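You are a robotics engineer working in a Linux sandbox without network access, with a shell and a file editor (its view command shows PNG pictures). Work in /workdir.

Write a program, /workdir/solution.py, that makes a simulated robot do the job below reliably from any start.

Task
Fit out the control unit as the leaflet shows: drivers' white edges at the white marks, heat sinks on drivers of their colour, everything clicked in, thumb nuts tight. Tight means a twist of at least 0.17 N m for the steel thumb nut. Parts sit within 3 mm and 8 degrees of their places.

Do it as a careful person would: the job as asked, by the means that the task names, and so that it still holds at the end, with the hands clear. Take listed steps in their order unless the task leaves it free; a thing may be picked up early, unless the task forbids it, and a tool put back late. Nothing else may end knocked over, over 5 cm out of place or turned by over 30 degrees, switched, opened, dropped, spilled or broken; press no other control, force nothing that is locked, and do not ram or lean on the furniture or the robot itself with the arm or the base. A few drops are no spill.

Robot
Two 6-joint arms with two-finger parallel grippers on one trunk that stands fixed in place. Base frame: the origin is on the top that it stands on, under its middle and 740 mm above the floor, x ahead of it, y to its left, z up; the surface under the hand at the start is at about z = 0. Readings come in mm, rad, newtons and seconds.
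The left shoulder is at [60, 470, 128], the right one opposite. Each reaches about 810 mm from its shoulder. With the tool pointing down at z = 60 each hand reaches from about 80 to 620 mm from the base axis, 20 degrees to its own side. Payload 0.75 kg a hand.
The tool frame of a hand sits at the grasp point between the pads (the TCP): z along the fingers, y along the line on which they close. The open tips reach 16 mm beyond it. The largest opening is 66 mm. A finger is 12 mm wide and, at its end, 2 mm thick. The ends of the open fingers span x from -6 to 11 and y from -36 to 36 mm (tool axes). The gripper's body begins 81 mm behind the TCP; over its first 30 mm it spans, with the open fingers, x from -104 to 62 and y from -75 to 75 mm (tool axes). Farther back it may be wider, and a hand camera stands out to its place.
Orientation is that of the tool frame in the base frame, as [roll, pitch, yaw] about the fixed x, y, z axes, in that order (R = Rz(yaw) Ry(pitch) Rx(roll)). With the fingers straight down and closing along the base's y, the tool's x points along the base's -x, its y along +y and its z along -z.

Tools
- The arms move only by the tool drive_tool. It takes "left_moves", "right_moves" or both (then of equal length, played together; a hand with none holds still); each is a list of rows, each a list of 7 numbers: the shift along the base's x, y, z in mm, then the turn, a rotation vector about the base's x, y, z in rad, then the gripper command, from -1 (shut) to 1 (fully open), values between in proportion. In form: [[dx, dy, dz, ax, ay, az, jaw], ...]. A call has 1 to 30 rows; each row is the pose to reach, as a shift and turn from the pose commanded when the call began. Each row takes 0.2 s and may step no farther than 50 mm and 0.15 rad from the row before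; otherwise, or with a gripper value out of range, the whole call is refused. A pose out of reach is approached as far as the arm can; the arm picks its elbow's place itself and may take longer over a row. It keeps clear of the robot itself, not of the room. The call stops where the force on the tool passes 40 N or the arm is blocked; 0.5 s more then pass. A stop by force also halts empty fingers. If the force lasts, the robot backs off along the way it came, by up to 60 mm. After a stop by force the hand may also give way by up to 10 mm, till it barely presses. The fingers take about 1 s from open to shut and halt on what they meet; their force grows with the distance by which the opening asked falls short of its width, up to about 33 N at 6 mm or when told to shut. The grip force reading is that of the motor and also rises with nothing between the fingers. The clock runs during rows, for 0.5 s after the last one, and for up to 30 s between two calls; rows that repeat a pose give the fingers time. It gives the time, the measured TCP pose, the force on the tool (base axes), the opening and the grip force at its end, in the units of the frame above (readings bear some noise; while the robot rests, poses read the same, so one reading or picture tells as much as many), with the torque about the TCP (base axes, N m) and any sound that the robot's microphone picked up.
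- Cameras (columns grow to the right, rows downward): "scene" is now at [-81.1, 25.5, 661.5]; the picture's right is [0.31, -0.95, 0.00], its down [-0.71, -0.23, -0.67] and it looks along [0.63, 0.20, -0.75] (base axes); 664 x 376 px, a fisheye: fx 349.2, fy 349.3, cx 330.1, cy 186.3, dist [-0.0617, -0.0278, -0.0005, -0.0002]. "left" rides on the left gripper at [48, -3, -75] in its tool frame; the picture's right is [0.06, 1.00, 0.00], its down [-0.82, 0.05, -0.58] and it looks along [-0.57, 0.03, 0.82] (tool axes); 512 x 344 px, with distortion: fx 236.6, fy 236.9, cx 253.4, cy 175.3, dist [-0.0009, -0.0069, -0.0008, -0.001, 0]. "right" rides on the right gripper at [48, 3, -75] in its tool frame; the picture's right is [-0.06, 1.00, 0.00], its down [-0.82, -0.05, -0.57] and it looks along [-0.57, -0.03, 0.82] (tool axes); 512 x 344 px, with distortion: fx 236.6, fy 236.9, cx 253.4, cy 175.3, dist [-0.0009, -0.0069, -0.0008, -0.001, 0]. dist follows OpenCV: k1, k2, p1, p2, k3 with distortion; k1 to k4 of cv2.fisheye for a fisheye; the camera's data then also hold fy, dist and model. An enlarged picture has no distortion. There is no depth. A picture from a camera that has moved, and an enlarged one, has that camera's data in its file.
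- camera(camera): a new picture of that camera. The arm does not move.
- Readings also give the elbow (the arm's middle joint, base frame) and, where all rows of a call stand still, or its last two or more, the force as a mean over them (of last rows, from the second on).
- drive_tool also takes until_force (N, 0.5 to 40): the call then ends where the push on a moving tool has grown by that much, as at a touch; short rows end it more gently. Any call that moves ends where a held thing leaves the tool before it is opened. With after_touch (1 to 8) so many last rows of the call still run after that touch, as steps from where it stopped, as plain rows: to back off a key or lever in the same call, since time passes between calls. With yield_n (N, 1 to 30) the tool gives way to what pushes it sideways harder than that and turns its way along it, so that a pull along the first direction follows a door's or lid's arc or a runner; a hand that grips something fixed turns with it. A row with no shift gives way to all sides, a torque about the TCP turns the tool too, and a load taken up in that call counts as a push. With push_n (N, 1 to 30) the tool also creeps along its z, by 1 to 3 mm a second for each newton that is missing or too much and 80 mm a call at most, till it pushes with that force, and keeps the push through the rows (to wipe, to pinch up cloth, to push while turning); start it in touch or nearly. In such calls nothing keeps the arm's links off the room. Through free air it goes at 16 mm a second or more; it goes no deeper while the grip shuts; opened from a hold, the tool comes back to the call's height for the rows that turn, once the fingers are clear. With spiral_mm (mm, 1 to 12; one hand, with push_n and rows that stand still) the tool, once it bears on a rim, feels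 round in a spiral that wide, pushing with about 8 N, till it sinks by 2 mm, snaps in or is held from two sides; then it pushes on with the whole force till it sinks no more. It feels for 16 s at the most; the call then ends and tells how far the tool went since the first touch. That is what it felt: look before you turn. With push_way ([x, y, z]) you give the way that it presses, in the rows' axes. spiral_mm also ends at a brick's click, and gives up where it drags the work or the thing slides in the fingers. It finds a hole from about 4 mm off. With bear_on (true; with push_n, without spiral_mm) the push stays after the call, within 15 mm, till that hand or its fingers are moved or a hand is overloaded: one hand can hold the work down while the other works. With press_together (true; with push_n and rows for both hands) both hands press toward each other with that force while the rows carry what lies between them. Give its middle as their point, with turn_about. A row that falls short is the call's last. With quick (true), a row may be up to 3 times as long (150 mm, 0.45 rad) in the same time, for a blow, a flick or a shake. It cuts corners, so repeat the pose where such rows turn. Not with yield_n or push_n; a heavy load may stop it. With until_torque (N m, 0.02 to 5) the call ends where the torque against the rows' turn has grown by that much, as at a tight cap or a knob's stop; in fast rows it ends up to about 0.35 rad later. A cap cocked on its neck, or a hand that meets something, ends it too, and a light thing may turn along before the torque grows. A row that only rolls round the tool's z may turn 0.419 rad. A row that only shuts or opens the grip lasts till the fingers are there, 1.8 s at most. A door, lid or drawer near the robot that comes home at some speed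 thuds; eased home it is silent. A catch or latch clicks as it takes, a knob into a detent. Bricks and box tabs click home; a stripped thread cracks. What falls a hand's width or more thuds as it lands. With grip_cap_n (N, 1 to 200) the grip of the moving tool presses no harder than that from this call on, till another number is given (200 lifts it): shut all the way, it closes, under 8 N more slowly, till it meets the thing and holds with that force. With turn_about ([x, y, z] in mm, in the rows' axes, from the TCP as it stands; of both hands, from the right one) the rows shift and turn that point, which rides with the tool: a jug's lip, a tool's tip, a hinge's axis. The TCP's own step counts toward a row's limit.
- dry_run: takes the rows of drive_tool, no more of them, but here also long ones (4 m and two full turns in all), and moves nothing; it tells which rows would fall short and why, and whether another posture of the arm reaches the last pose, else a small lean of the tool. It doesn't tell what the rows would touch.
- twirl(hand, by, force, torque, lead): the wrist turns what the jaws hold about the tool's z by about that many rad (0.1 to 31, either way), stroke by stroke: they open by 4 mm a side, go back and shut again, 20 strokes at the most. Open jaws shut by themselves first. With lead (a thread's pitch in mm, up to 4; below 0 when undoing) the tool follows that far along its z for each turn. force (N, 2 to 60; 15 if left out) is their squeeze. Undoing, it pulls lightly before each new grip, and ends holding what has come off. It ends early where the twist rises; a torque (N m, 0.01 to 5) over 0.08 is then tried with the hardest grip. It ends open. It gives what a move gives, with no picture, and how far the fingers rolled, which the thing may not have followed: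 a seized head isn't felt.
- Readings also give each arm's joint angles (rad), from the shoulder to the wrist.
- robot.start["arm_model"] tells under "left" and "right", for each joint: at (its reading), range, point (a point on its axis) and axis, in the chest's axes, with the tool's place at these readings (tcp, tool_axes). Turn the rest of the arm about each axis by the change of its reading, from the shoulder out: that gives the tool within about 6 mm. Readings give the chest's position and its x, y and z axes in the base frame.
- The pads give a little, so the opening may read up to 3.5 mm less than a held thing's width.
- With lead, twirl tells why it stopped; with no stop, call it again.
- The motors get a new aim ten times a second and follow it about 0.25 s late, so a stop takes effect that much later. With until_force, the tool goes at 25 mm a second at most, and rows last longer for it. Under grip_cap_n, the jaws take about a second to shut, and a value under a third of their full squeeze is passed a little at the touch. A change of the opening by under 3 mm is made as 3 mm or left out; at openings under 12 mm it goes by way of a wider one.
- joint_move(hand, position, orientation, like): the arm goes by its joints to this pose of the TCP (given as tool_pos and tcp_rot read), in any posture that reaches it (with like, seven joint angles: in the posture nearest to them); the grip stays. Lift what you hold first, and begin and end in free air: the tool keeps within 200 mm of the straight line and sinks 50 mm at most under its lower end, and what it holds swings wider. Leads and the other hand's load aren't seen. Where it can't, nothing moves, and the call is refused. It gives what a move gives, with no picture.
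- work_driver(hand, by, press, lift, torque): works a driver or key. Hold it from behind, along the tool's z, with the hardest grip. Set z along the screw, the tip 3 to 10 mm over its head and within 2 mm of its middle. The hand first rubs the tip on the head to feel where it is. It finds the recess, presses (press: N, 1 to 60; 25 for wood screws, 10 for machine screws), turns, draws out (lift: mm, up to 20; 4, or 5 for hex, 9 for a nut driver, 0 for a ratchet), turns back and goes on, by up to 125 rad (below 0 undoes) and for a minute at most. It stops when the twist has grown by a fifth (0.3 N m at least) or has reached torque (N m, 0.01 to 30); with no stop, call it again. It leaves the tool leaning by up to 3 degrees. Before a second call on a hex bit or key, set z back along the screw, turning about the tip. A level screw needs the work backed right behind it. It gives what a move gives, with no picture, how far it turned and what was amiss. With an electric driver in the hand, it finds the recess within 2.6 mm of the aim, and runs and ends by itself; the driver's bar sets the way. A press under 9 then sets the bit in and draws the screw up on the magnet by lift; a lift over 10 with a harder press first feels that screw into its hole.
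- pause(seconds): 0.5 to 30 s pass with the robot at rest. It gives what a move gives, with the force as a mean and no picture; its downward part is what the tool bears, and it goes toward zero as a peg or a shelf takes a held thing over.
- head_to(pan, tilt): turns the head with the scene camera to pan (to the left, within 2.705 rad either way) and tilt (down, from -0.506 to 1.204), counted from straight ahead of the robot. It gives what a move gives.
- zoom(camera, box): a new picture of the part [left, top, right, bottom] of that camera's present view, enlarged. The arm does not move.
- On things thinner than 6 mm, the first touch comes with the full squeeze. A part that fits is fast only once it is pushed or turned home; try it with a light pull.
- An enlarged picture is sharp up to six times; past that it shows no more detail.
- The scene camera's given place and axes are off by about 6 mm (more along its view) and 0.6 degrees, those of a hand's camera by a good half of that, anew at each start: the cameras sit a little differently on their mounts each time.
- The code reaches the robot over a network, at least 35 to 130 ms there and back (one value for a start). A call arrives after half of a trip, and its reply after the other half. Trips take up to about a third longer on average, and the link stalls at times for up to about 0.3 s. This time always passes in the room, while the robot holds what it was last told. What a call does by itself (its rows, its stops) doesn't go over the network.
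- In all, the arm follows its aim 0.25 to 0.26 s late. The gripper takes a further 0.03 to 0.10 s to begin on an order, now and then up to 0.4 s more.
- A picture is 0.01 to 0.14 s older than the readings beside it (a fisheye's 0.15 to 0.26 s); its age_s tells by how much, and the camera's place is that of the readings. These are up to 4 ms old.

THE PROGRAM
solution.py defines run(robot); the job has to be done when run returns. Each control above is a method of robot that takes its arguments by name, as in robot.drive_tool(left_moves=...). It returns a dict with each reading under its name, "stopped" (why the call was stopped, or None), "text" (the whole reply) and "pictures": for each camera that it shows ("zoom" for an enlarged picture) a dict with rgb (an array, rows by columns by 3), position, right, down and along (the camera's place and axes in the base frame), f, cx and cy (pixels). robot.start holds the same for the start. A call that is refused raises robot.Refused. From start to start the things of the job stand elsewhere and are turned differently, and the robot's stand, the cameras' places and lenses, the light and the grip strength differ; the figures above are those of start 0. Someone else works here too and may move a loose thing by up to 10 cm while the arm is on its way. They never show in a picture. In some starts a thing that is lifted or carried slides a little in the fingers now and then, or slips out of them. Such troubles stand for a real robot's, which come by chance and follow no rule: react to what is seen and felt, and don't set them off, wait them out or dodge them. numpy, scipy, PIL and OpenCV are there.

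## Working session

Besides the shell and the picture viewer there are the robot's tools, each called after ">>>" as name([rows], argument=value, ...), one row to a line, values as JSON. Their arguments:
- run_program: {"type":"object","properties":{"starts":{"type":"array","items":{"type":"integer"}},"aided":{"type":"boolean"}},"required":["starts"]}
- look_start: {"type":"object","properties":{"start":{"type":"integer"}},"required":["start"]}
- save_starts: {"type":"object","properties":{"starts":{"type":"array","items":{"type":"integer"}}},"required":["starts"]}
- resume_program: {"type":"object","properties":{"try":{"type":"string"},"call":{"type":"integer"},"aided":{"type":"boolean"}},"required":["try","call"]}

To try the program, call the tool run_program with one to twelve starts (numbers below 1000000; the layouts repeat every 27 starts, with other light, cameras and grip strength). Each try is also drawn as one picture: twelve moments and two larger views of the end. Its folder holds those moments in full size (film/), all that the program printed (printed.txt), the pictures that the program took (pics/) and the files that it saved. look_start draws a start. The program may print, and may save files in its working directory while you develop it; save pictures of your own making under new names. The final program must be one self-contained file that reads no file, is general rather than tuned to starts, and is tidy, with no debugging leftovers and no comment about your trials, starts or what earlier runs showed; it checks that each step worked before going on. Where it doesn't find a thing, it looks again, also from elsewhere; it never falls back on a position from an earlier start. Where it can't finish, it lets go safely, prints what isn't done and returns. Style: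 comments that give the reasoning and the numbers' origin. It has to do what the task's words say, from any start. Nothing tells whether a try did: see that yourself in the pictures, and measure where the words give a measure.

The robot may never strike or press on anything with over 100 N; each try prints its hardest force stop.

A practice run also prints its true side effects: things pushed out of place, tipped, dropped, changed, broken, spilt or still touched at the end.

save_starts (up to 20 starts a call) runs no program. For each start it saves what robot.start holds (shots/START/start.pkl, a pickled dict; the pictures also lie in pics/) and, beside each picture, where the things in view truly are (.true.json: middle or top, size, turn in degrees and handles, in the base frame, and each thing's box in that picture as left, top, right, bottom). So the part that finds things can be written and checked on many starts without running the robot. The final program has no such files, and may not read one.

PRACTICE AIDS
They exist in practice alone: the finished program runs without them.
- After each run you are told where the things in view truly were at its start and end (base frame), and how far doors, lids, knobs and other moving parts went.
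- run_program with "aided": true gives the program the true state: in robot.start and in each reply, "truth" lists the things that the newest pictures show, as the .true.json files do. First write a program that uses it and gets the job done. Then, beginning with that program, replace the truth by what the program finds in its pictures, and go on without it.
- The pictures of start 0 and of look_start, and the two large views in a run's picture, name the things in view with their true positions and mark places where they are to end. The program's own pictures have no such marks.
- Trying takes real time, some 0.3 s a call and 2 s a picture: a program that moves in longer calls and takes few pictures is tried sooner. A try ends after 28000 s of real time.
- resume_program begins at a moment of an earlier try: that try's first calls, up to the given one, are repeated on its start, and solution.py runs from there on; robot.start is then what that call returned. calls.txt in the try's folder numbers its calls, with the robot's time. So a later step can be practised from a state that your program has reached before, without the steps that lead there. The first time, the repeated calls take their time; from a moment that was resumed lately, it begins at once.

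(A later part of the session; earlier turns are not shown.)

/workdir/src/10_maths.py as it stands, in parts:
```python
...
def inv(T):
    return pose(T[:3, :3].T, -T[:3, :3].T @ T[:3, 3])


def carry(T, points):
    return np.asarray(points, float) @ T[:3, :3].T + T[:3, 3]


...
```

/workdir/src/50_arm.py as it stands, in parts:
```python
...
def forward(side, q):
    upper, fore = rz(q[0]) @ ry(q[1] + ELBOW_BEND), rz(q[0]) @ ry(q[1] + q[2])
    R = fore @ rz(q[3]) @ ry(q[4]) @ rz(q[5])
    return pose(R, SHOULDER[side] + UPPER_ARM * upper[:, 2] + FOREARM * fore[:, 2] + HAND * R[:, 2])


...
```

```bash
cd /workdir; sed -n 240,430p runs/069_start11/printed.txt | grep -vE "rested|trim|settle|travel|survey" | cut -c1-160; ls runs/069_start11 runs/069_start11/pics | head -80
```

```text
[288] PLAN steel nut 3 left 1 0.0 3.23 left 0.0 0.02
[296]   see steel nut 2 0.83 0.62 [143.5   -0.35   6.71] moved [-0.53  0.04  0.19] tilt 0.03
[301]   see steel nut 1 0.74 0.61 [143.2   -0.67   6.08] moved [-0.3  -0.32 -0.63] tilt 0.05
[308]   at part [-0.73 -0.39  0.57  0.73 -0.04 -0.11] [0.4, -0.5, 2.4]
[309]   shut 22.8 25.6 [-0.69 -0.53  0.67  0.73 -0.03 -0.11]
[314]   held nut 0.45 251 [-0.01  0.06 -0.17 -0.   -0.    0.  ]
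[317]   miss [-4.95 -4.71  0.01 -0.43  3.01 -0.3 ] 42.27
[321]   unit 0.61 286 [ 0.43 -0.2   0.39  0.2   0.07 -0.44] z -0.18
[321]   held nut 0.55 245 [-0.01  0.07 -0.24 -0.   -0.   -0.  ]
[321]   miss [-0.69  0.35 -0.    0.5  -0.37  0.38] 6.49
[321]   miss [-0.69  0.35 -0.    0.5  -0.37  0.38] 6.49
[327]   unit 0.65 296 [ 0.09  0.26 -0.17 -0.03 -0.01  0.02] z -0.35
[327]   held nut 0.52 246 [-0.01  0.06 -0.22 -0.   -0.   -0.  ]
[327]   miss [-1.03 -0.12 -0.    0.38 -0.2   0.35] 9.65
[327]   miss [-1.03 -0.12 -0.    0.38 -0.2   0.35] 9.65
[333]   unit 0.6 292 [-0.11 -0.39  0.09 -0.01 -0.01  0.04] z -0.27
[333]   held nut 0.52 248 [-0.    0.06 -0.23 -0.   -0.    0.  ]
[333]   miss [-3.18 -0.14 -0.    0.24  0.54  0.3 ] 15.18
[333]   miss [-3.18 -0.14 -0.    0.24  0.54  0.3 ] 15.18
[339]   unit 0.61 338 [-0.11  0.06 -0.09 -0.    0.06 -0.02] z -0.36
[339]   held nut 0.51 249 [-0.01  0.06 -0.21 -0.   -0.    0.  ]
[339]   miss [-0.46  0.28 -0.    0.28 -0.01  0.31] 20.92
[341]   height [ 1.75  3.94  6.55  1.29 -0.46  0.51] [6.7, -7.9, 15.0]
[342]   height [ 1.86  3.84  6.49  1.25 -0.23  0.51] [-8.4, 13.4, 8.2]
[349]   height [-0.48  0.25  6.54  0.63  1.17  0.4 ] [-4.8, 7.8, 7.6]
[350]   height [-0.8   0.24  4.49  0.58  1.45  0.52] [-2.0, 3.5, 12.3]
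[353]   stroke 4.67 [-1.55 -1.95] 2.2 23.0
[371] TEXT ['of reach, approached as far as the arm can: row 1 (row 1: the arm is stretched; short by 6.0 mm and 0.017 rad)']
[374]   unit 0.08 375 [-9.14 -9.57  0.34 -0.05 -0.05 -0.45] z -0.02
[374] TROUBLE the unit is not where it was
Amiss: the unit is not where it was.
[399]   unit 0.73 283 [ 0.05 -0.2  -0.1  -0.09 -0.03  0.11] z -0.1
[399]   nut height 0.67 [-0.16 -0.02  6.43  0.   -0.    0.  ]
[401]   unit 0.76 282 [-0.09  0.08 -0.16 -0.04  0.05 -0.03] z -0.26
[401]   nut height 0.7 [ 0.16 -0.03  5.74  0.    0.   -0.  ]
[406]   stroke 0.91 [-0.69  0.18] 2.2 22.8
[414]   stroke 7.49 [ 0.24 -0.7 ] 2.2 23.0
[421]   stroke 8.08 [-0.37  0.04] 2.2 23.0
[428]   stroke 5.9 [-0.05 -0.23] 2.2 23.0
[434]   stroke 4.32 [ 0.28 -1.04] 2.21 23.0
[442]   stroke 4.62 [ 0.28 -1.12] 2.2 23.0
[450]   unit 0.5 801 [ 0.01  0.33  0.13  0.16 -0.03  0.02] z -0.13
[450]   nut height 0.76 [ 0.6   0.16  3.94 -0.    0.    0.  ]
[455]   unit 0.74 279 [ 0.13 -0.08 -0.22 -0.17 -0.   -0.07] z -0.35
[455]   nut height 0.6 [ 0.03 -0.05  2.31  0.    0.    0.  ]
[457]   unit 0.73 277 [-0.08 -0.53  0.06  0.04  0.01  0.14] z -0.28
[457]   nut height 0.64 [ 0.01  0.07  2.23  0.   -0.    0.  ]
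[467]   stroke 0.53 [0.1  2.14] 2.21 23.0
[481]   unit 0.1 800 [ -1.63 -11.99   0.2    0.1    0.01  -0.06] z -0.06
[481] TROUBLE the unit is not where it was
Amiss: the unit is not where it was.
[506]   unit 0.58 436 [-0.11  0.18 -0.05 -0.01  0.02 -0.08] z -0.05
[506]   nut height 0.63 [-0.4  -0.26  1.54  0.   -0.   -0.  ]
[508]   unit 0.62 362 [-0.17 -0.34 -0.18 -0.07 -0.02  0.11] z -0.23
[508]   nut height 0.65 [-0.08  0.27  0.59 -0.   -0.   -0.  ]
[513]   stroke 6.96 [ 0.36 -0.42] 2.2 22.8
[519] STOPPED drive_tool stopped in row 18 (right hand): the torque grew by the amount asked; the commanded pose is now the measured one
[528]   twists [0.16 0.2  0.18 0.1  0.16 0.08 0.13 0.15] 5.04
[529] STOPPED drive_tool stopped in row 2 (right hand): the held thing left the tool; the commanded pose is now the measured one
[529] TROUBLE stopped in row 2 (right hand): the held thing left the tool; the commanded pose is now the measured one
Amiss: stopped in row 2 (right hand): the held thing left the tool; the commanded pose is now the measured one.
[537]   unit 0.71 403 [ 1.83 -3.88  0.23  0.04 -0.   -2.32] z 0.0
[537]   nut height 0.64 [-0.18 -0.05  0.67  0.   -0.   -0.  ]
[539]   unit 0.65 361 [-0.22 -0.09  0.04 -0.03  0.03 -0.07] z 0.05
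[539]   nut height 0.61 [-0.2   0.08  0.39 -0.   -0.   -0.  ]
[546] STOPPED drive_tool stopped in row 3 (right hand): the torque grew by the amount asked; the commanded pose is now the measured one
[555]   twists [0.19 0.2  0.2  0.18 0.2  0.14 0.19 0.2 ] 4.38
[559]   unit 0.69 305 [ 0.24 -0.11 -0.27 -0.03  0.01  0.  ] z -0.23
[559]   nut height 0.57 [-0.25 -0.03  1.12  0.   -0.    0.  ]
[563]   unit 0.66 389 [-0.16  0.16  0.19  0.1  -0.05  0.03] z -0.04
[563]   nut height 0.63 [-0.35 -0.15  0.73 -0.   -0.   -0.  ]
[565]   unit 0.62 359 [ 0.03 -0.05 -0.22 -0.07  0.02  0.1 ] z -0.26
[565]   nut height 0.6 [-0.1   0.17  0.05 -0.   -0.   -0.  ]
[572] STOPPED drive_tool stopped in row 3 (right hand): the torque grew by the amount asked; the commanded pose is now the measured one
[578]   twists [0.16 0.25 0.33 0.19 0.22] 0.86
[582]   unit 0.71 289 [ 0.19  0.01  0.09 -0.08  0.02 -0.01] z -0.17
[582]   nut height 0.59 [-0.23 -0.11  0.92  0.   -0.    0.  ]
The steel nut is tight: the wrist reads 0.29 N m.
runs/069_start11:
calls.txt
dev.pkl
film
film.png
pics
printed.txt
solution.py
state_166.pkl
state_261.pkl
state_583.pkl
state_81.pkl

runs/069_start11/pics:
000_left.json
000_left.png
000_right.json
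000_right.png
000_scene.json
000_scene.png
003_zoom.json
003_zoom.png
006_zoom.json
006_zoom.png
009_zoom.json
009_zoom.png
012_zoom.json
012_zoom.png
017_scene.json
017_scene.png
018_zoom.json
018_zoom.png
019_zoom.json
019_zoom.png
020_zoom.json
020_zoom.png
021_zoom.json
021_zoom.png
022_zoom.json
022_zoom.png
023_zoom.json
023_zoom.png
024_zoom.json
024_zoom.png
025_zoom.json
025_zoom.png
037_zoom.json
037_zoom.png
041_zoom.json
041_zoom.png
045_zoom.json
045_zoom.png
050_zoom.json
050_zoom.png
055_zoom.json
055_zoom.png
059_zoom.json
059_zoom.png
063_zoom.json
063_zoom.png
072_zoom.json
072_zoom.png
077_zoom.json
077_zoom.png
081_zoom.json
081_zoom.png
085_zoom.json
085_zoom.png
090_zoom.json
090_zoom.png
095_zoom.json
095_zoom.png
098_zoom.json
098_zoom.png
108_scene.json
108_scene.png
109_zoom.json
109_zoom.png
110_zoom.json
110_zoom.png
```

View /workdir/runs/069_start11/film.png

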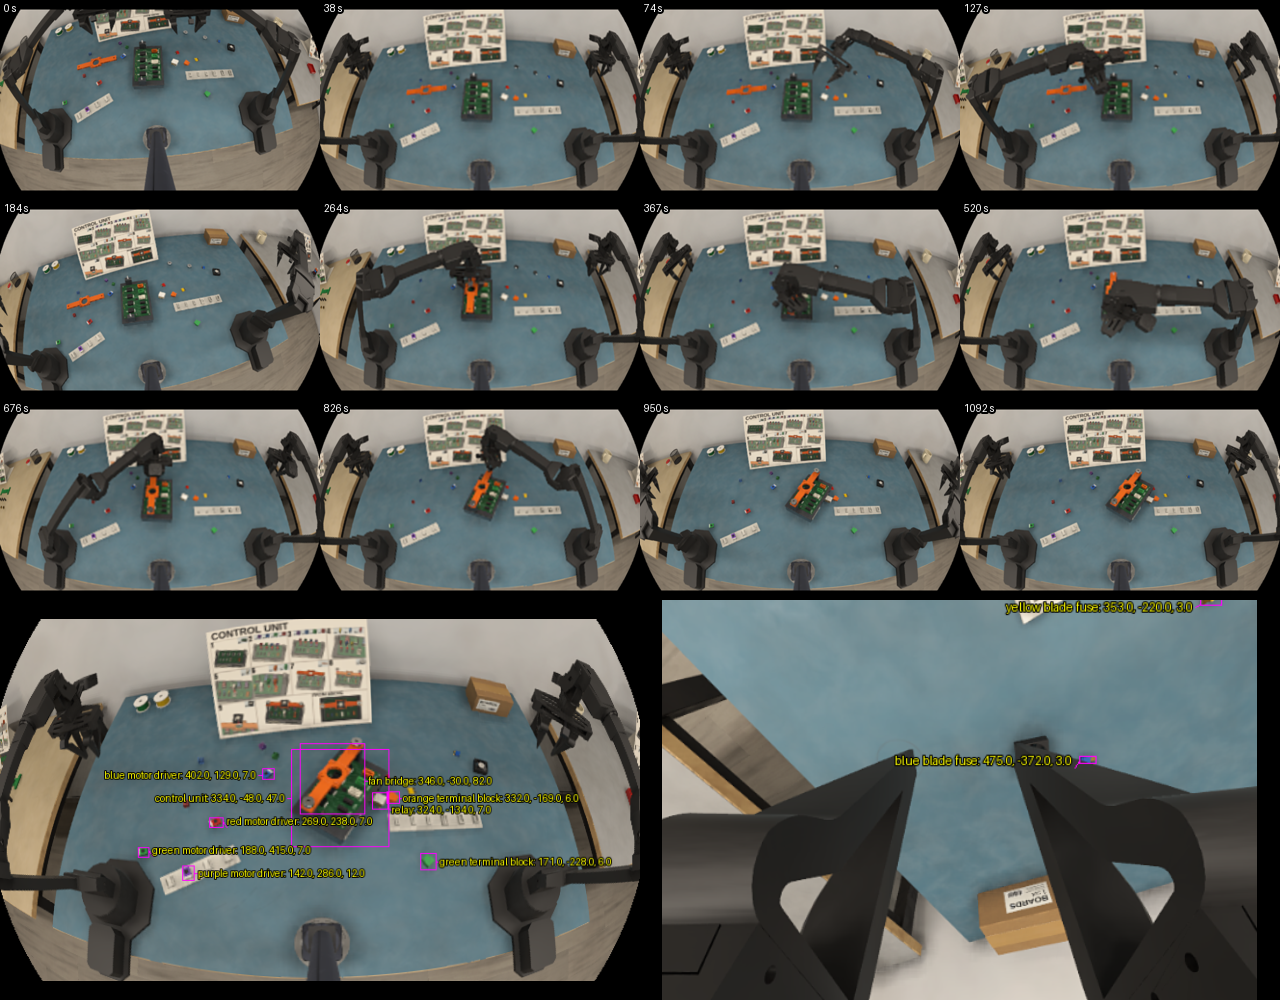

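```bash
cd /workdir; cat > dev/t39.py <<'EOF'
import sys,pickle,glob
exec(''.join(open(f).read() for f in sorted(glob.glob('src/[0-9]*.py'))))
np.set_printoptions(precision=0,suppress=True,linewidth=220)
run,a,b=sys.argv[1],int(sys.argv[2]),int(sys.argv[3])
d=pickle.load(open(f'runs/{run}/dev.pkl','rb'))
sts=sorted(glob.glob(f'runs/{run}/state_*.pkl'),key=lambda f:int(f.split('_')[-1][:-4]))
st=pickle.load(open(sts[0],'rb'))
arms={e['side']:e for e in st['arms']}
unit_=[v['unit'] for v in d['views'] if v['call']<=a][-1]
for c,side,aim,q,lead,f,off in d['moves']:
    if a<=c<=b:
        e=arms[side]; P=lambda q: carry(inv(unit_)@e['base']@forward(side,q+e['offsets'])@e['flange'],[0,0,16])
        print(c,side[0],'q',q*1000,'aim-q',(aim-q)*1000,'tip',np.round(P(q)-[0,22,85],1).tolist(),'F',np.array(f))
EOF
python3 dev/t39.py 069_start11 339 374; echo; python3 dev/t39.py 069_start11 456 481
```

```text
340 l q [-903.  806.  647.    9. 1608.  184.] aim-q [  3. -11.  11.   0.  15.   6.] tip [98.5, 1.1, 26.1] F [ 1. -2. -1.]
341 l q [-903.  846.  628.    9. 1614.  184.] aim-q [ 2. 17. 25.  0. -3.  4.] tip [99.2, 0.3, 9.4] F [ 7. -8. 15.]
342 l q [-903.  853.  614.    9. 1625.  184.] aim-q [  1.  28.  35.  -0. -11.   3.] tip [99.2, 0.1, 9.3] F [-8. 13.  8.]
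343 l q [-904.  852.  595.    7. 1627.  183.] aim-q [  1. -29.  19.   2.  -2.   1.] tip [100.4, -2.9, 15.7] F [ 3. -2. -2.]
344 l q [-906.  850.  598.   -2. 1649.  180.] aim-q [  3. -27.  16.  -2.   3.   4.] tip [94.7, -1.0, 16.2] F [ 8. -9.  0.]
345 l q [-906.  851.  593.    2. 1652.  180.] aim-q [  3. -28.  21.  -0.  -2.   4.] tip [95.6, -0.4, 16.9] F [-1.  2. -4.]
346 l q [-906.  848.  590.   -0. 1652.  180.] aim-q [  3. -25.  24.   0.  -2.   4.] tip [95.5, -1.1, 19.0] F [ 7. -9.  2.]
347 l q [-906.  844.  581.    0. 1665.  180.] aim-q [  3. -22.  33.   0.  -9.   4.] tip [94.7, -0.5, 24.1] F [-4.  7. -4.]
348 l q [-906.  846.  584.    2. 1663.  180.] aim-q [  3. -23.  30.  -0.   0.   4.] tip [94.9, -0.3, 22.5] F [  8. -11.   3.]
349 l q [-906.  876.  571.    3. 1671.  182.] aim-q [ 2. 20. 39. -1. -9.  1.] tip [94.9, 0.3, 9.4] F [-5.  8.  8.]
350 l q [-906.  881.  569.    3. 1674.  180.] aim-q [ 0. 31. 36. -0. -9.  2.] tip [94.8, 0.6, 7.3] F [-2.  4. 12.]
351 l q [-906.  878.  538.    3. 1681.  180.] aim-q [ 0.  2. 31. -0. -7.  0.] tip [97.3, -2.5, 17.7] F [ 1. -3.  2.]
352 l q [-907.  887.  564.    3. 1661.  181.] aim-q [ 1. 23.  4.  0. 13. -1.] tip [96.6, -2.4, 4.9] F [-1.  2.  5.]
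353 l q [-904.  949.  447.  -14. 1753. 2205.] aim-q [ -2. -39. 122.  17. -79.   8.] tip [93.4, -1.9, 4.7] F [-13.  16.   1.]
354 l q [-903.  961.  434.  -14. 1756. 2212.] aim-q [ -3. -12. 134.  17. -83.   1.] tip [94.5, -2.1, 1.4] F [-10.  13.  14.]
355 l q [-901.  957.  448.  -14. 1748. 2211.] aim-q [ -5.  -8. 121.  17. -74.   2.] tip [95.3, -1.2, -0.3] F [ 6. -8.  2.]
356 l q [-902. 1004.  410.  -14. 1765. 2208.] aim-q [ -4. -83. 159.  17. -92.   5.] tip [95.0, -1.7, -15.5] F [-4.  6. -4.]
357 l q [-903. 1017.  383.  -14. 1778. 2209.] aim-q [  -4.  -77.  186.   17. -104.    3.] tip [95.6, -2.6, -15.4] F [ 3. -4.  3.]
358 l q [-903. 1022.  423.  -14. 1758. 2209.] aim-q [ -3. -71. 146.  17. -85.   3.] tip [93.5, -0.4, -29.4] F [-7.  7. -3.]
359 l q [-903. 1020.  397.  -14. 1774. 2209.] aim-q [  -3.  -87.  172.   17. -100.    4.] tip [94.2, -1.6, -21.1] F [-5.  6. -3.]
360 l q [-903. 1013.  402.  -14. 1769. 2209.] aim-q [ -3. -66. 167.  17. -96.   4.] tip [94.5, -1.9, -18.7] F [-3.  4.  1.]
361 l q [-903. 1015.  397.  -14. 1773. 2209.] aim-q [  -3.  -71.  172.   17. -100.    4.] tip [94.5, -1.9, -18.0] F [-8. 11. -2.]
362 l q [ -910.  1082.   361.    10.  1794. -2483.] aim-q [   4.  -67.  208.   -7. -120.  -17.] tip [93.4, 1.4, -45.1] F [-5.  8.  6.]
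363 l q [ -911.  1078.   340.    10.  1806. -2505.] aim-q [   5. -113.  229.   -7. -132.    5.] tip [93.9, 0.1, -37.2] F [ 5. -6.  0.]
364 l q [ -910.  1070.   395.    12.  1776. -2498.] aim-q [   4.  -94.  174.   -9. -103.   -2.] tip [93.2, 3.0, -48.2] F [ 10. -11.   3.]
366 l q [ -911.  1068.   366.    12.  1793. -2501.] aim-q [   5. -120.  203.   -9. -120.    1.] tip [93.6, 1.1, -38.8] F [ 10. -12.   0.]
367 l q [ -912.  1061.   337.    12.  1810. -2502.] aim-q [   6.  -98.  232.   -9. -136.    2.] tip [94.6, -0.6, -26.9] F [-7.  9. -1.]
368 l q [ -912.  1070.   377.    12.  1786. -2505.] aim-q [   6.  -93.  192.   -9. -112.    5.] tip [93.0, 1.2, -43.3] F [ 6. -6.  1.]
369 l q [ -911.  1091.   342.    12.  1804. -2504.] aim-q [   4. -133.  227.   -9. -130.    4.] tip [94.0, 1.3, -44.8] F [  9. -12.  -1.]
370 l q [ -911.  1093.   336.    12.  1808. -2505.] aim-q [   5. -136.  233.   -9. -134.    5.] tip [93.8, 1.3, -44.6] F [ 10. -11.   0.]
371 l q [ -911.  1090.   291.    12.  1836. -2505.] aim-q [0. 0. 0. 0. 0. 0.] tip [94.7, -0.1, -29.8] F [-5.  6. -1.]
372 l q [ -912.  1096.   267.    14.  1846. -2506.] aim-q [  1.  -7.  25.  -2. -10.   1.] tip [95.4, -1.1, -26.7] F [-4.  6. -0.]
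373 l q [ -912.   864.   623.    14.  1742. -2504.] aim-q [  2. -37.   7.  -2.  -2.  -1.] tip [78.2, 18.6, 2.5] F [ 11. -14.   2.]

456 r q [ 841.  815.  627.   40. 1631.  787.] aim-q [  3. -18.  -2.   5.   2.   5.] tip [96.1, 0.7, 26.5] F [13. 16.  3.]
458 r q [ 842.  805.  631.   45. 1629.  788.] aim-q [  1. -10.  -2.  -1.   2.   3.] tip [94.4, 1.3, 30.6] F [-2. -3. -4.]
459 r q [ 842.  806.  622.   44. 1635.  793.] aim-q [  1. -11.   7.  -4.  -4.  -3.] tip [94.7, 1.5, 33.3] F [-3. -4. -4.]
460 r q [ 843.  804.  600.   37. 1649.  794.] aim-q [  0.  -9.  29.   3. -18.  -3.] tip [95.7, 1.8, 41.0] F [-7. -8. -5.]
461 r q [ 843.  803.  609.   38. 1664.  794.] aim-q [  0.  -8.  20.   0. -10.  -3.] tip [94.0, -2.5, 38.3] F [7. 7. 3.]
462 r q [ 843.  806.  607.   38. 1653.  794.] aim-q [  0. -11.  23.   0.  -6.  -3.] tip [95.0, 0.1, 37.7] F [7. 7. 3.]
463 r q [ 843.  865.  617.   38. 1647.  794.] aim-q [-0. 19.  8.  0.  5. -2.] tip [94.4, -1.9, 1.2] F [-11. -12.  -2.]
464 r q [ 843.  875.  598.   40. 1658.  794.] aim-q [ 0.  8. 26. -2. -6. -2.] tip [94.3, -1.2, 0.8] F [-8. -9. -0.]
465 r q [ 843.  873.  602.   40. 1655.  794.] aim-q [-0.  3. -4.  0.  4.  0.] tip [94.3, -1.1, 1.0] F [-11. -11.  -7.]
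466 r q [ 843.  896.  559.   42. 1680.  794.] aim-q [ -0.   8.  39.  -2. -22.  -0.] tip [94.5, 0.6, 0.7] F [-14. -16.   0.]
467 r q [ 847.  909.  536.   31. 1690. 2209.] aim-q [ -4.  -4.  63.   9. -32.   3.] tip [95.1, 1.8, 0.4] F [ 6.  8. 14.]
468 r q [ 847.  899.  556.   31. 1676. 2210.] aim-q [ -4.  10.  43.   9. -17.   2.] tip [95.1, 1.9, 0.3] F [ 7.  9. 15.]
469 r q [ 848.  907.  542.   33. 1690. 2217.] aim-q [ -5.   2.  56.   7. -32.  -5.] tip [93.7, 1.2, -0.1] F [-12. -13.   2.]
470 r q [ 847.  902.  551.   33. 1683. 2215.] aim-q [ -5. -31.  47.   7. -24.  -2.] tip [94.2, 1.4, 0.1] F [12. 14.  5.]
471 r q [ 847.  900.  548.   33. 1684. 2214.] aim-q [ -4. -37.  50.   7. -25.  -2.] tip [94.5, 1.6, 1.7] F [12. 14.  3.]
472 r q [ 847.  898.  556.   33. 1673. 2214.] aim-q [ -4. -31.  42.   7. -15.  -2.] tip [94.9, 2.4, 0.2] F [12. 14.  3.]
473 r q [ 847.  897.  555.   33. 1678. 2214.] aim-q [ -4. -34.  43.   7. -19.  -2.] tip [94.7, 1.7, 1.2] F [ 7.  7. -0.]
474 r q [ 847.  896.  548.   33. 1680. 2214.] aim-q [ -4. -32.  51.   7. -22.  -1.] tip [95.0, 2.5, 4.1] F [-4. -3. -4.]
475 r q [  859.   923.   505.    52.  1711. -2491.] aim-q [-16. -27.  93. -12. -52.  -9.] tip [84.7, 5.4, 1.4] F [-6.  0.  1.]
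476 r q [  844.   919.   498.    44.  1722. -2495.] aim-q [ -1. -29. 100.  -4. -64.  -5.] tip [93.7, 1.4, 5.8] F [-5. -5. -0.]
477 r q [  844.   927.   508.    38.  1715. -2495.] aim-q [ -1. -37.  90.   2. -56.  -5.] tip [94.9, 0.5, -1.9] F [3. 4. 1.]
478 r q [  844.   975.   371.    38.  1795. -2499.] aim-q [  0. -48. 137.   0. -81.  -1.] tip [96.0, 3.4, 11.2] F [ -9. -10.  -2.]
479 r q [  846.   977.   370.    38.  1794. -2499.] aim-q [ -2. -50. 138.   0. -80.  -1.] tip [95.0, 4.1, 10.4] F [-9. -9. -2.]
480 r q [  844.   763.   681.    37.  1711. -2502.] aim-q [ -0. -50.  64.   1. -39.   2.] tip [86.8, -24.2, 39.1] F [ 2.  2. -3.]
```

```bash
cd /workdir; cat > dev/t40.py <<'EOF'
import sys,pickle,glob,re,os
import numpy as np
np.set_printoptions(precision=0,suppress=True,linewidth=220)
for run in sorted(glob.glob('runs/06[3-9]_*')):
    if not os.path.exists(run+'/dev.pkl'): continue
    txt=open(run+'/printed.txt').read()
    calls=[int(m) for m in re.findall(r'\[(\d+)\]   stroke',txt)]
    if not calls: continue
    M=pickle.load(open(run+'/dev.pkl','rb'))['moves']; by={m[0]:i for i,m in enumerate(M)}
    groups=[[calls[0]]]
    for c in calls[1:]:
        if c-groups[-1][-1]<22: groups[-1].append(c)
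        else: groups.append([c])
    out=[]
    for g in groups:
        ms=[m for m in M if g[0]-1<=m[0]<=g[-1]+6]
        e=np.array([(m[2]-m[3])[2] for m in ms])*1000
        out.append(f"{g[0]}: n{len(g)} el{ms[0][3][2]:.2f} e[{e.min():.0f},{e.max():.0f}]")
    print(run[5:],' | '.join(out))
EOF
python3 dev/t40.py; sed -n '/^\[27[0-9]\]/p;/^\[3[5-9][0-9]\]/p;/^\[4[0-2][0-9]\]/p' runs/069_start58/printed.txt | grep -vE "rested|trim|settle|travel|survey" | cut -c1-150; python3 dev/t39.py 069_start58 266 280;  python3 dev/t39.py 069_start58 412 422
```

```text
067_start39 1171: n5 el1.25 e[3,50] | 1252: n3 el1.30 e[-3,9] | 1344: n8 el1.87 e[1,7]
067_start45 1180: n8 el2.05 e[3,16] | 1285: n8 el1.61 e[-5,3]
067_start46 1349: n8 el1.62 e[-1,9] | 1596: n1 el0.43 e[22,73] | 1623: n3 el0.58 e[-19,15] | 1668: n6 el0.60 e[-25,24] | 1732: n1 el0.57 e[1,16]
067_start54 1011: n9 el0.53 e[-39,248] | 1191: n8 el1.60 e[-16,-0]
067_start56 962: n8 el1.87 e[1,14] | 1105: n8 el0.98 e[-0,16]
067_start57 1092: n8 el0.66 e[-41,1] | 1228: n8 el1.46 e[-1,5]
067_start58 1121: n8 el1.49 e[-1,5] | 1229: n8 el1.04 e[-25,2]
067_start59 1376: n8 el1.67 e[-0,10] | 1526: n8 el0.68 e[-39,-6]
067_start60 1152: n1 el0.50 e[8,125] | 1184: n8 el1.62 e[2,25] | 1323: n8 el1.84 e[0,6]
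067_start61 1233: n8 el1.62 e[-6,1] | 1367: n8 el0.77 e[-14,13]
067_start62 1137: n8 el2.04 e[0,17] | 1300: n8 el1.34 e[-2,12]
067_start63 965: n8 el1.45 e[2,18] | 1073: n8 el1.31 e[-7,5]
068_start56 302: n1 el1.87 e[-1,2] | 360: n8 el1.88 e[2,8]
068_start58 182: n2 el1.43 e[-0,19] | 219: n6 el1.45 e[-6,5]
068_start59 227: n8 el1.65 e[-1,8]
068_start61 180: n8 el1.57 e[-0,14]
069_start11 197: n8 el0.97 e[-8,12] | 353: n1 el0.56 e[4,186] | 406: n6 el0.66 e[-36,3] | 467: n1 el0.56 e[39,63] | 513: n1 el0.95 e[1,18]
069_start45 191: n8 el2.06 e[5,14] | 340: n8 el1.58 e[-0,10]
069_start56 225: n8 el1.87 e[-3,3] | 373: n8 el0.96 e[0,13]
069_start58 215: n8 el1.43 e[-1,8] | 346: n1 el0.94 e[0,17] | 375: n7 el0.96 e[-5,8]
[278]   twists [ 0.21  0.09  0.08 -0.    0.01  0.04  0.03  0.13] 3.42
[279] STOPPED drive_tool stopped in row 2 (left hand): the held thing left the tool; the commanded pose is now the measured one
[279] TROUBLE stopped in row 2 (left hand): the held thing left the tool; the commanded pose is now the measured one
[353] STOPPED drive_tool stopped in row 15 (right hand): the torque grew by the amount asked; the commanded pose is now the measured one
[360]   twists [0.12 0.18 0.23 0.19 0.17 0.3 ] 0.31
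[364]   unit 0.67 301 [ 0.76  0.25  0.15  0.03 -0.01  0.08] z -0.34
[364]   nut height 0.68 [0.11 0.14 5.32 0.   0.   0.  ]
[368]   unit 0.68 784 [-0.26 -0.09  0.03 -0.1   0.   -0.05] z -0.31
[368]   nut height 0.68 [-0.21 -0.12  5.07  0.    0.    0.  ]
[370]   unit 0.64 705 [-0.11  0.06 -0.11  0.07  0.01 -0.02] z -0.42
[370]   nut height 0.72 [-0.24 -0.12  4.83  0.    0.    0.  ]
[375]   stroke 4.77 [ 0.45 -1.22] 2.21 22.7
[382]   stroke 8.52 [ 0.57 -1.04] 2.2 22.7
[388]   stroke 7.92 [-0.8  -1.12] 2.2 22.7
[394]   stroke 6.12 [ 0.93 -0.53] 2.2 22.7
[400]   stroke 4.49 [ 1.31 -0.89] 2.21 23.0
[406]   stroke 3.58 [-0.09 -1.19] 2.2 22.7
[413]   stroke 3.38 [-0.08 -0.99] 2.2 22.7
[420] STOPPED drive_tool stopped in row 5 (right hand): the torque grew by the amount asked; the commanded pose is now the measured one
[421] STOPPED drive_tool stopped in row 3 (right hand): the held thing left the tool; the commanded pose is now the measured one
[421] TROUBLE stopped in row 3 (right hand): the held thing left the tool; the commanded pose is now the measured one
[428]   unit 0.64 703 [ 0.04 -2.15  0.09 -0.05  0.02 -1.69] z -0.33
[428]   nut height 0.62 [-0.15 -0.14 -0.25  0.    0.   -0.  ]
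266 l q [ -789.   397.  1426.   -14.  1338. -2489.] aim-q [  2.  -1.   5.  -2.  -0. -11.] tip [-93.5, 0.3, 4.9] F [ 4. -3.  0.]
267 l q [ -789.   397.  1426.   -12.  1338. -2505.] aim-q [ 2. -1.  5. -4. -1.  5.] tip [-93.7, 0.6, 5.0] F [ 2. -2.  0.]
268 l q [ -789.   397.  1426.   -12.  1338. -2505.] aim-q [ 2. 27.  5. -4. -0.  5.] tip [-93.7, 0.6, 4.9] F [-3.  4.  7.]
270 l q [-783.  400. 1426.   -7. 1354.  647.] aim-q [ 0. 28.  1.  0. -2. 14.] tip [-99.0, 0.7, 3.5] F [-8. 10.  8.]
271 l q [-781.  401. 1427.   -9. 1354.  720.] aim-q [-2. 27.  0.  2. -2. 41.] tip [-99.6, 1.0, 3.1] F [-6.  8.  8.]
272 l q [-781.  403. 1425.   -7. 1357.  823.] aim-q [-2. 25.  2.  0. -5. 38.] tip [-100.0, 1.3, 2.7] F [-9. 11.  6.]
273 l q [-779.  404. 1424.   -5. 1359.  926.] aim-q [-4. 24.  4. -2. -7. 35.] tip [-100.8, 2.0, 2.5] F [-7. 12.  7.]
274 l q [-778.  406. 1422.   -2. 1362. 1023.] aim-q [ -5.  22.   6.  -5. -10.  38.] tip [-101.7, 2.8, 2.6] F [-0.  4. 11.]
275 l q [-775.  406. 1420.   -2. 1362. 1126.] aim-q [ -8.  21.   7.  -5. -10.  35.] tip [-102.4, 3.9, 2.6] F [-3.  8.  7.]
276 l q [-773.  406. 1421.    0. 1360. 1234.] aim-q [-10.  22.   7.  -7.  -8.  27.] tip [-103.2, 5.2, 2.4] F [-4. 10.  8.]
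277 l q [-769.  408. 1418.    3. 1361. 1329.] aim-q [-14.  20.  10. -10.  -9.  32.] tip [-104.5, 7.2, 2.5] F [ 2.  7. 10.]
278 l q [-766.  407. 1418.   10. 1359. 1423.] aim-q [-16.  21.  10. -17.  -7.  39.] tip [-106.1, 9.5, 3.1] F [ 3.  7. 12.]
280 l q [-763.  407. 1412.   14. 1365. 1433.] aim-q [-0.  0. -1. -0.  0. -0.] tip [-107.5, 11.5, 4.8] F [ 3. -4.  1.]
412 r q [  899.   672.   961.    45.  1526. -2496.] aim-q [-1. 26.  5.  2. -4. -4.] tip [95.5, -0.6, 4.1] F [ -7. -10.   0.]
413 r q [ 898.  671.  965.   51. 1523. 2202.] aim-q [-0. 26.  1. -4. -1. 10.] tip [94.8, -1.1, 3.3] F [ -8. -10.   0.]
414 r q [ 898.  672.  964.   51. 1523. 2212.] aim-q [ 0. -0.  1. -4. -1.  1.] tip [94.8, -1.0, 3.3] F [5. 7. 2.]
415 r q [ 898.  670.  967.   47. 1520. 2212.] aim-q [-1.  1. -1.  0.  2. -0.] tip [95.0, -0.5, 3.3] F [5. 5. 1.]
416 r q [ 898.  665.  960.   47. 1529. 2212.] aim-q [ -0. -23.   6.   0.  -7.   0.] tip [95.3, -0.5, 8.2] F [ 6.  8. -0.]
417 r q [  898.   661.   966.    44.  1523. -2486.] aim-q [ -0.   3.   0.   3.  -1. -14.] tip [95.9, -0.2, 8.4] F [-2. -3. -2.]
418 r q [  898.   661.   965.    45.  1524. -2499.] aim-q [-0.  3.  1.  2. -2. -1.] tip [95.6, -0.4, 8.5] F [ 0. -1.  1.]
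419 r q [  898.   662.   965.    45.  1524. -2499.] aim-q [-1. 30.  1.  2. -2. -1.] tip [95.5, -0.4, 8.4] F [-5. -6.  4.]
422 l q [  -6. -451. 1906.   -3. 1690. 1006.] aim-q [ 1.  0. -0. -0.  0.  1.] tip [-421.1, -95.9, 158.3] F [1. 0. 2.]
```

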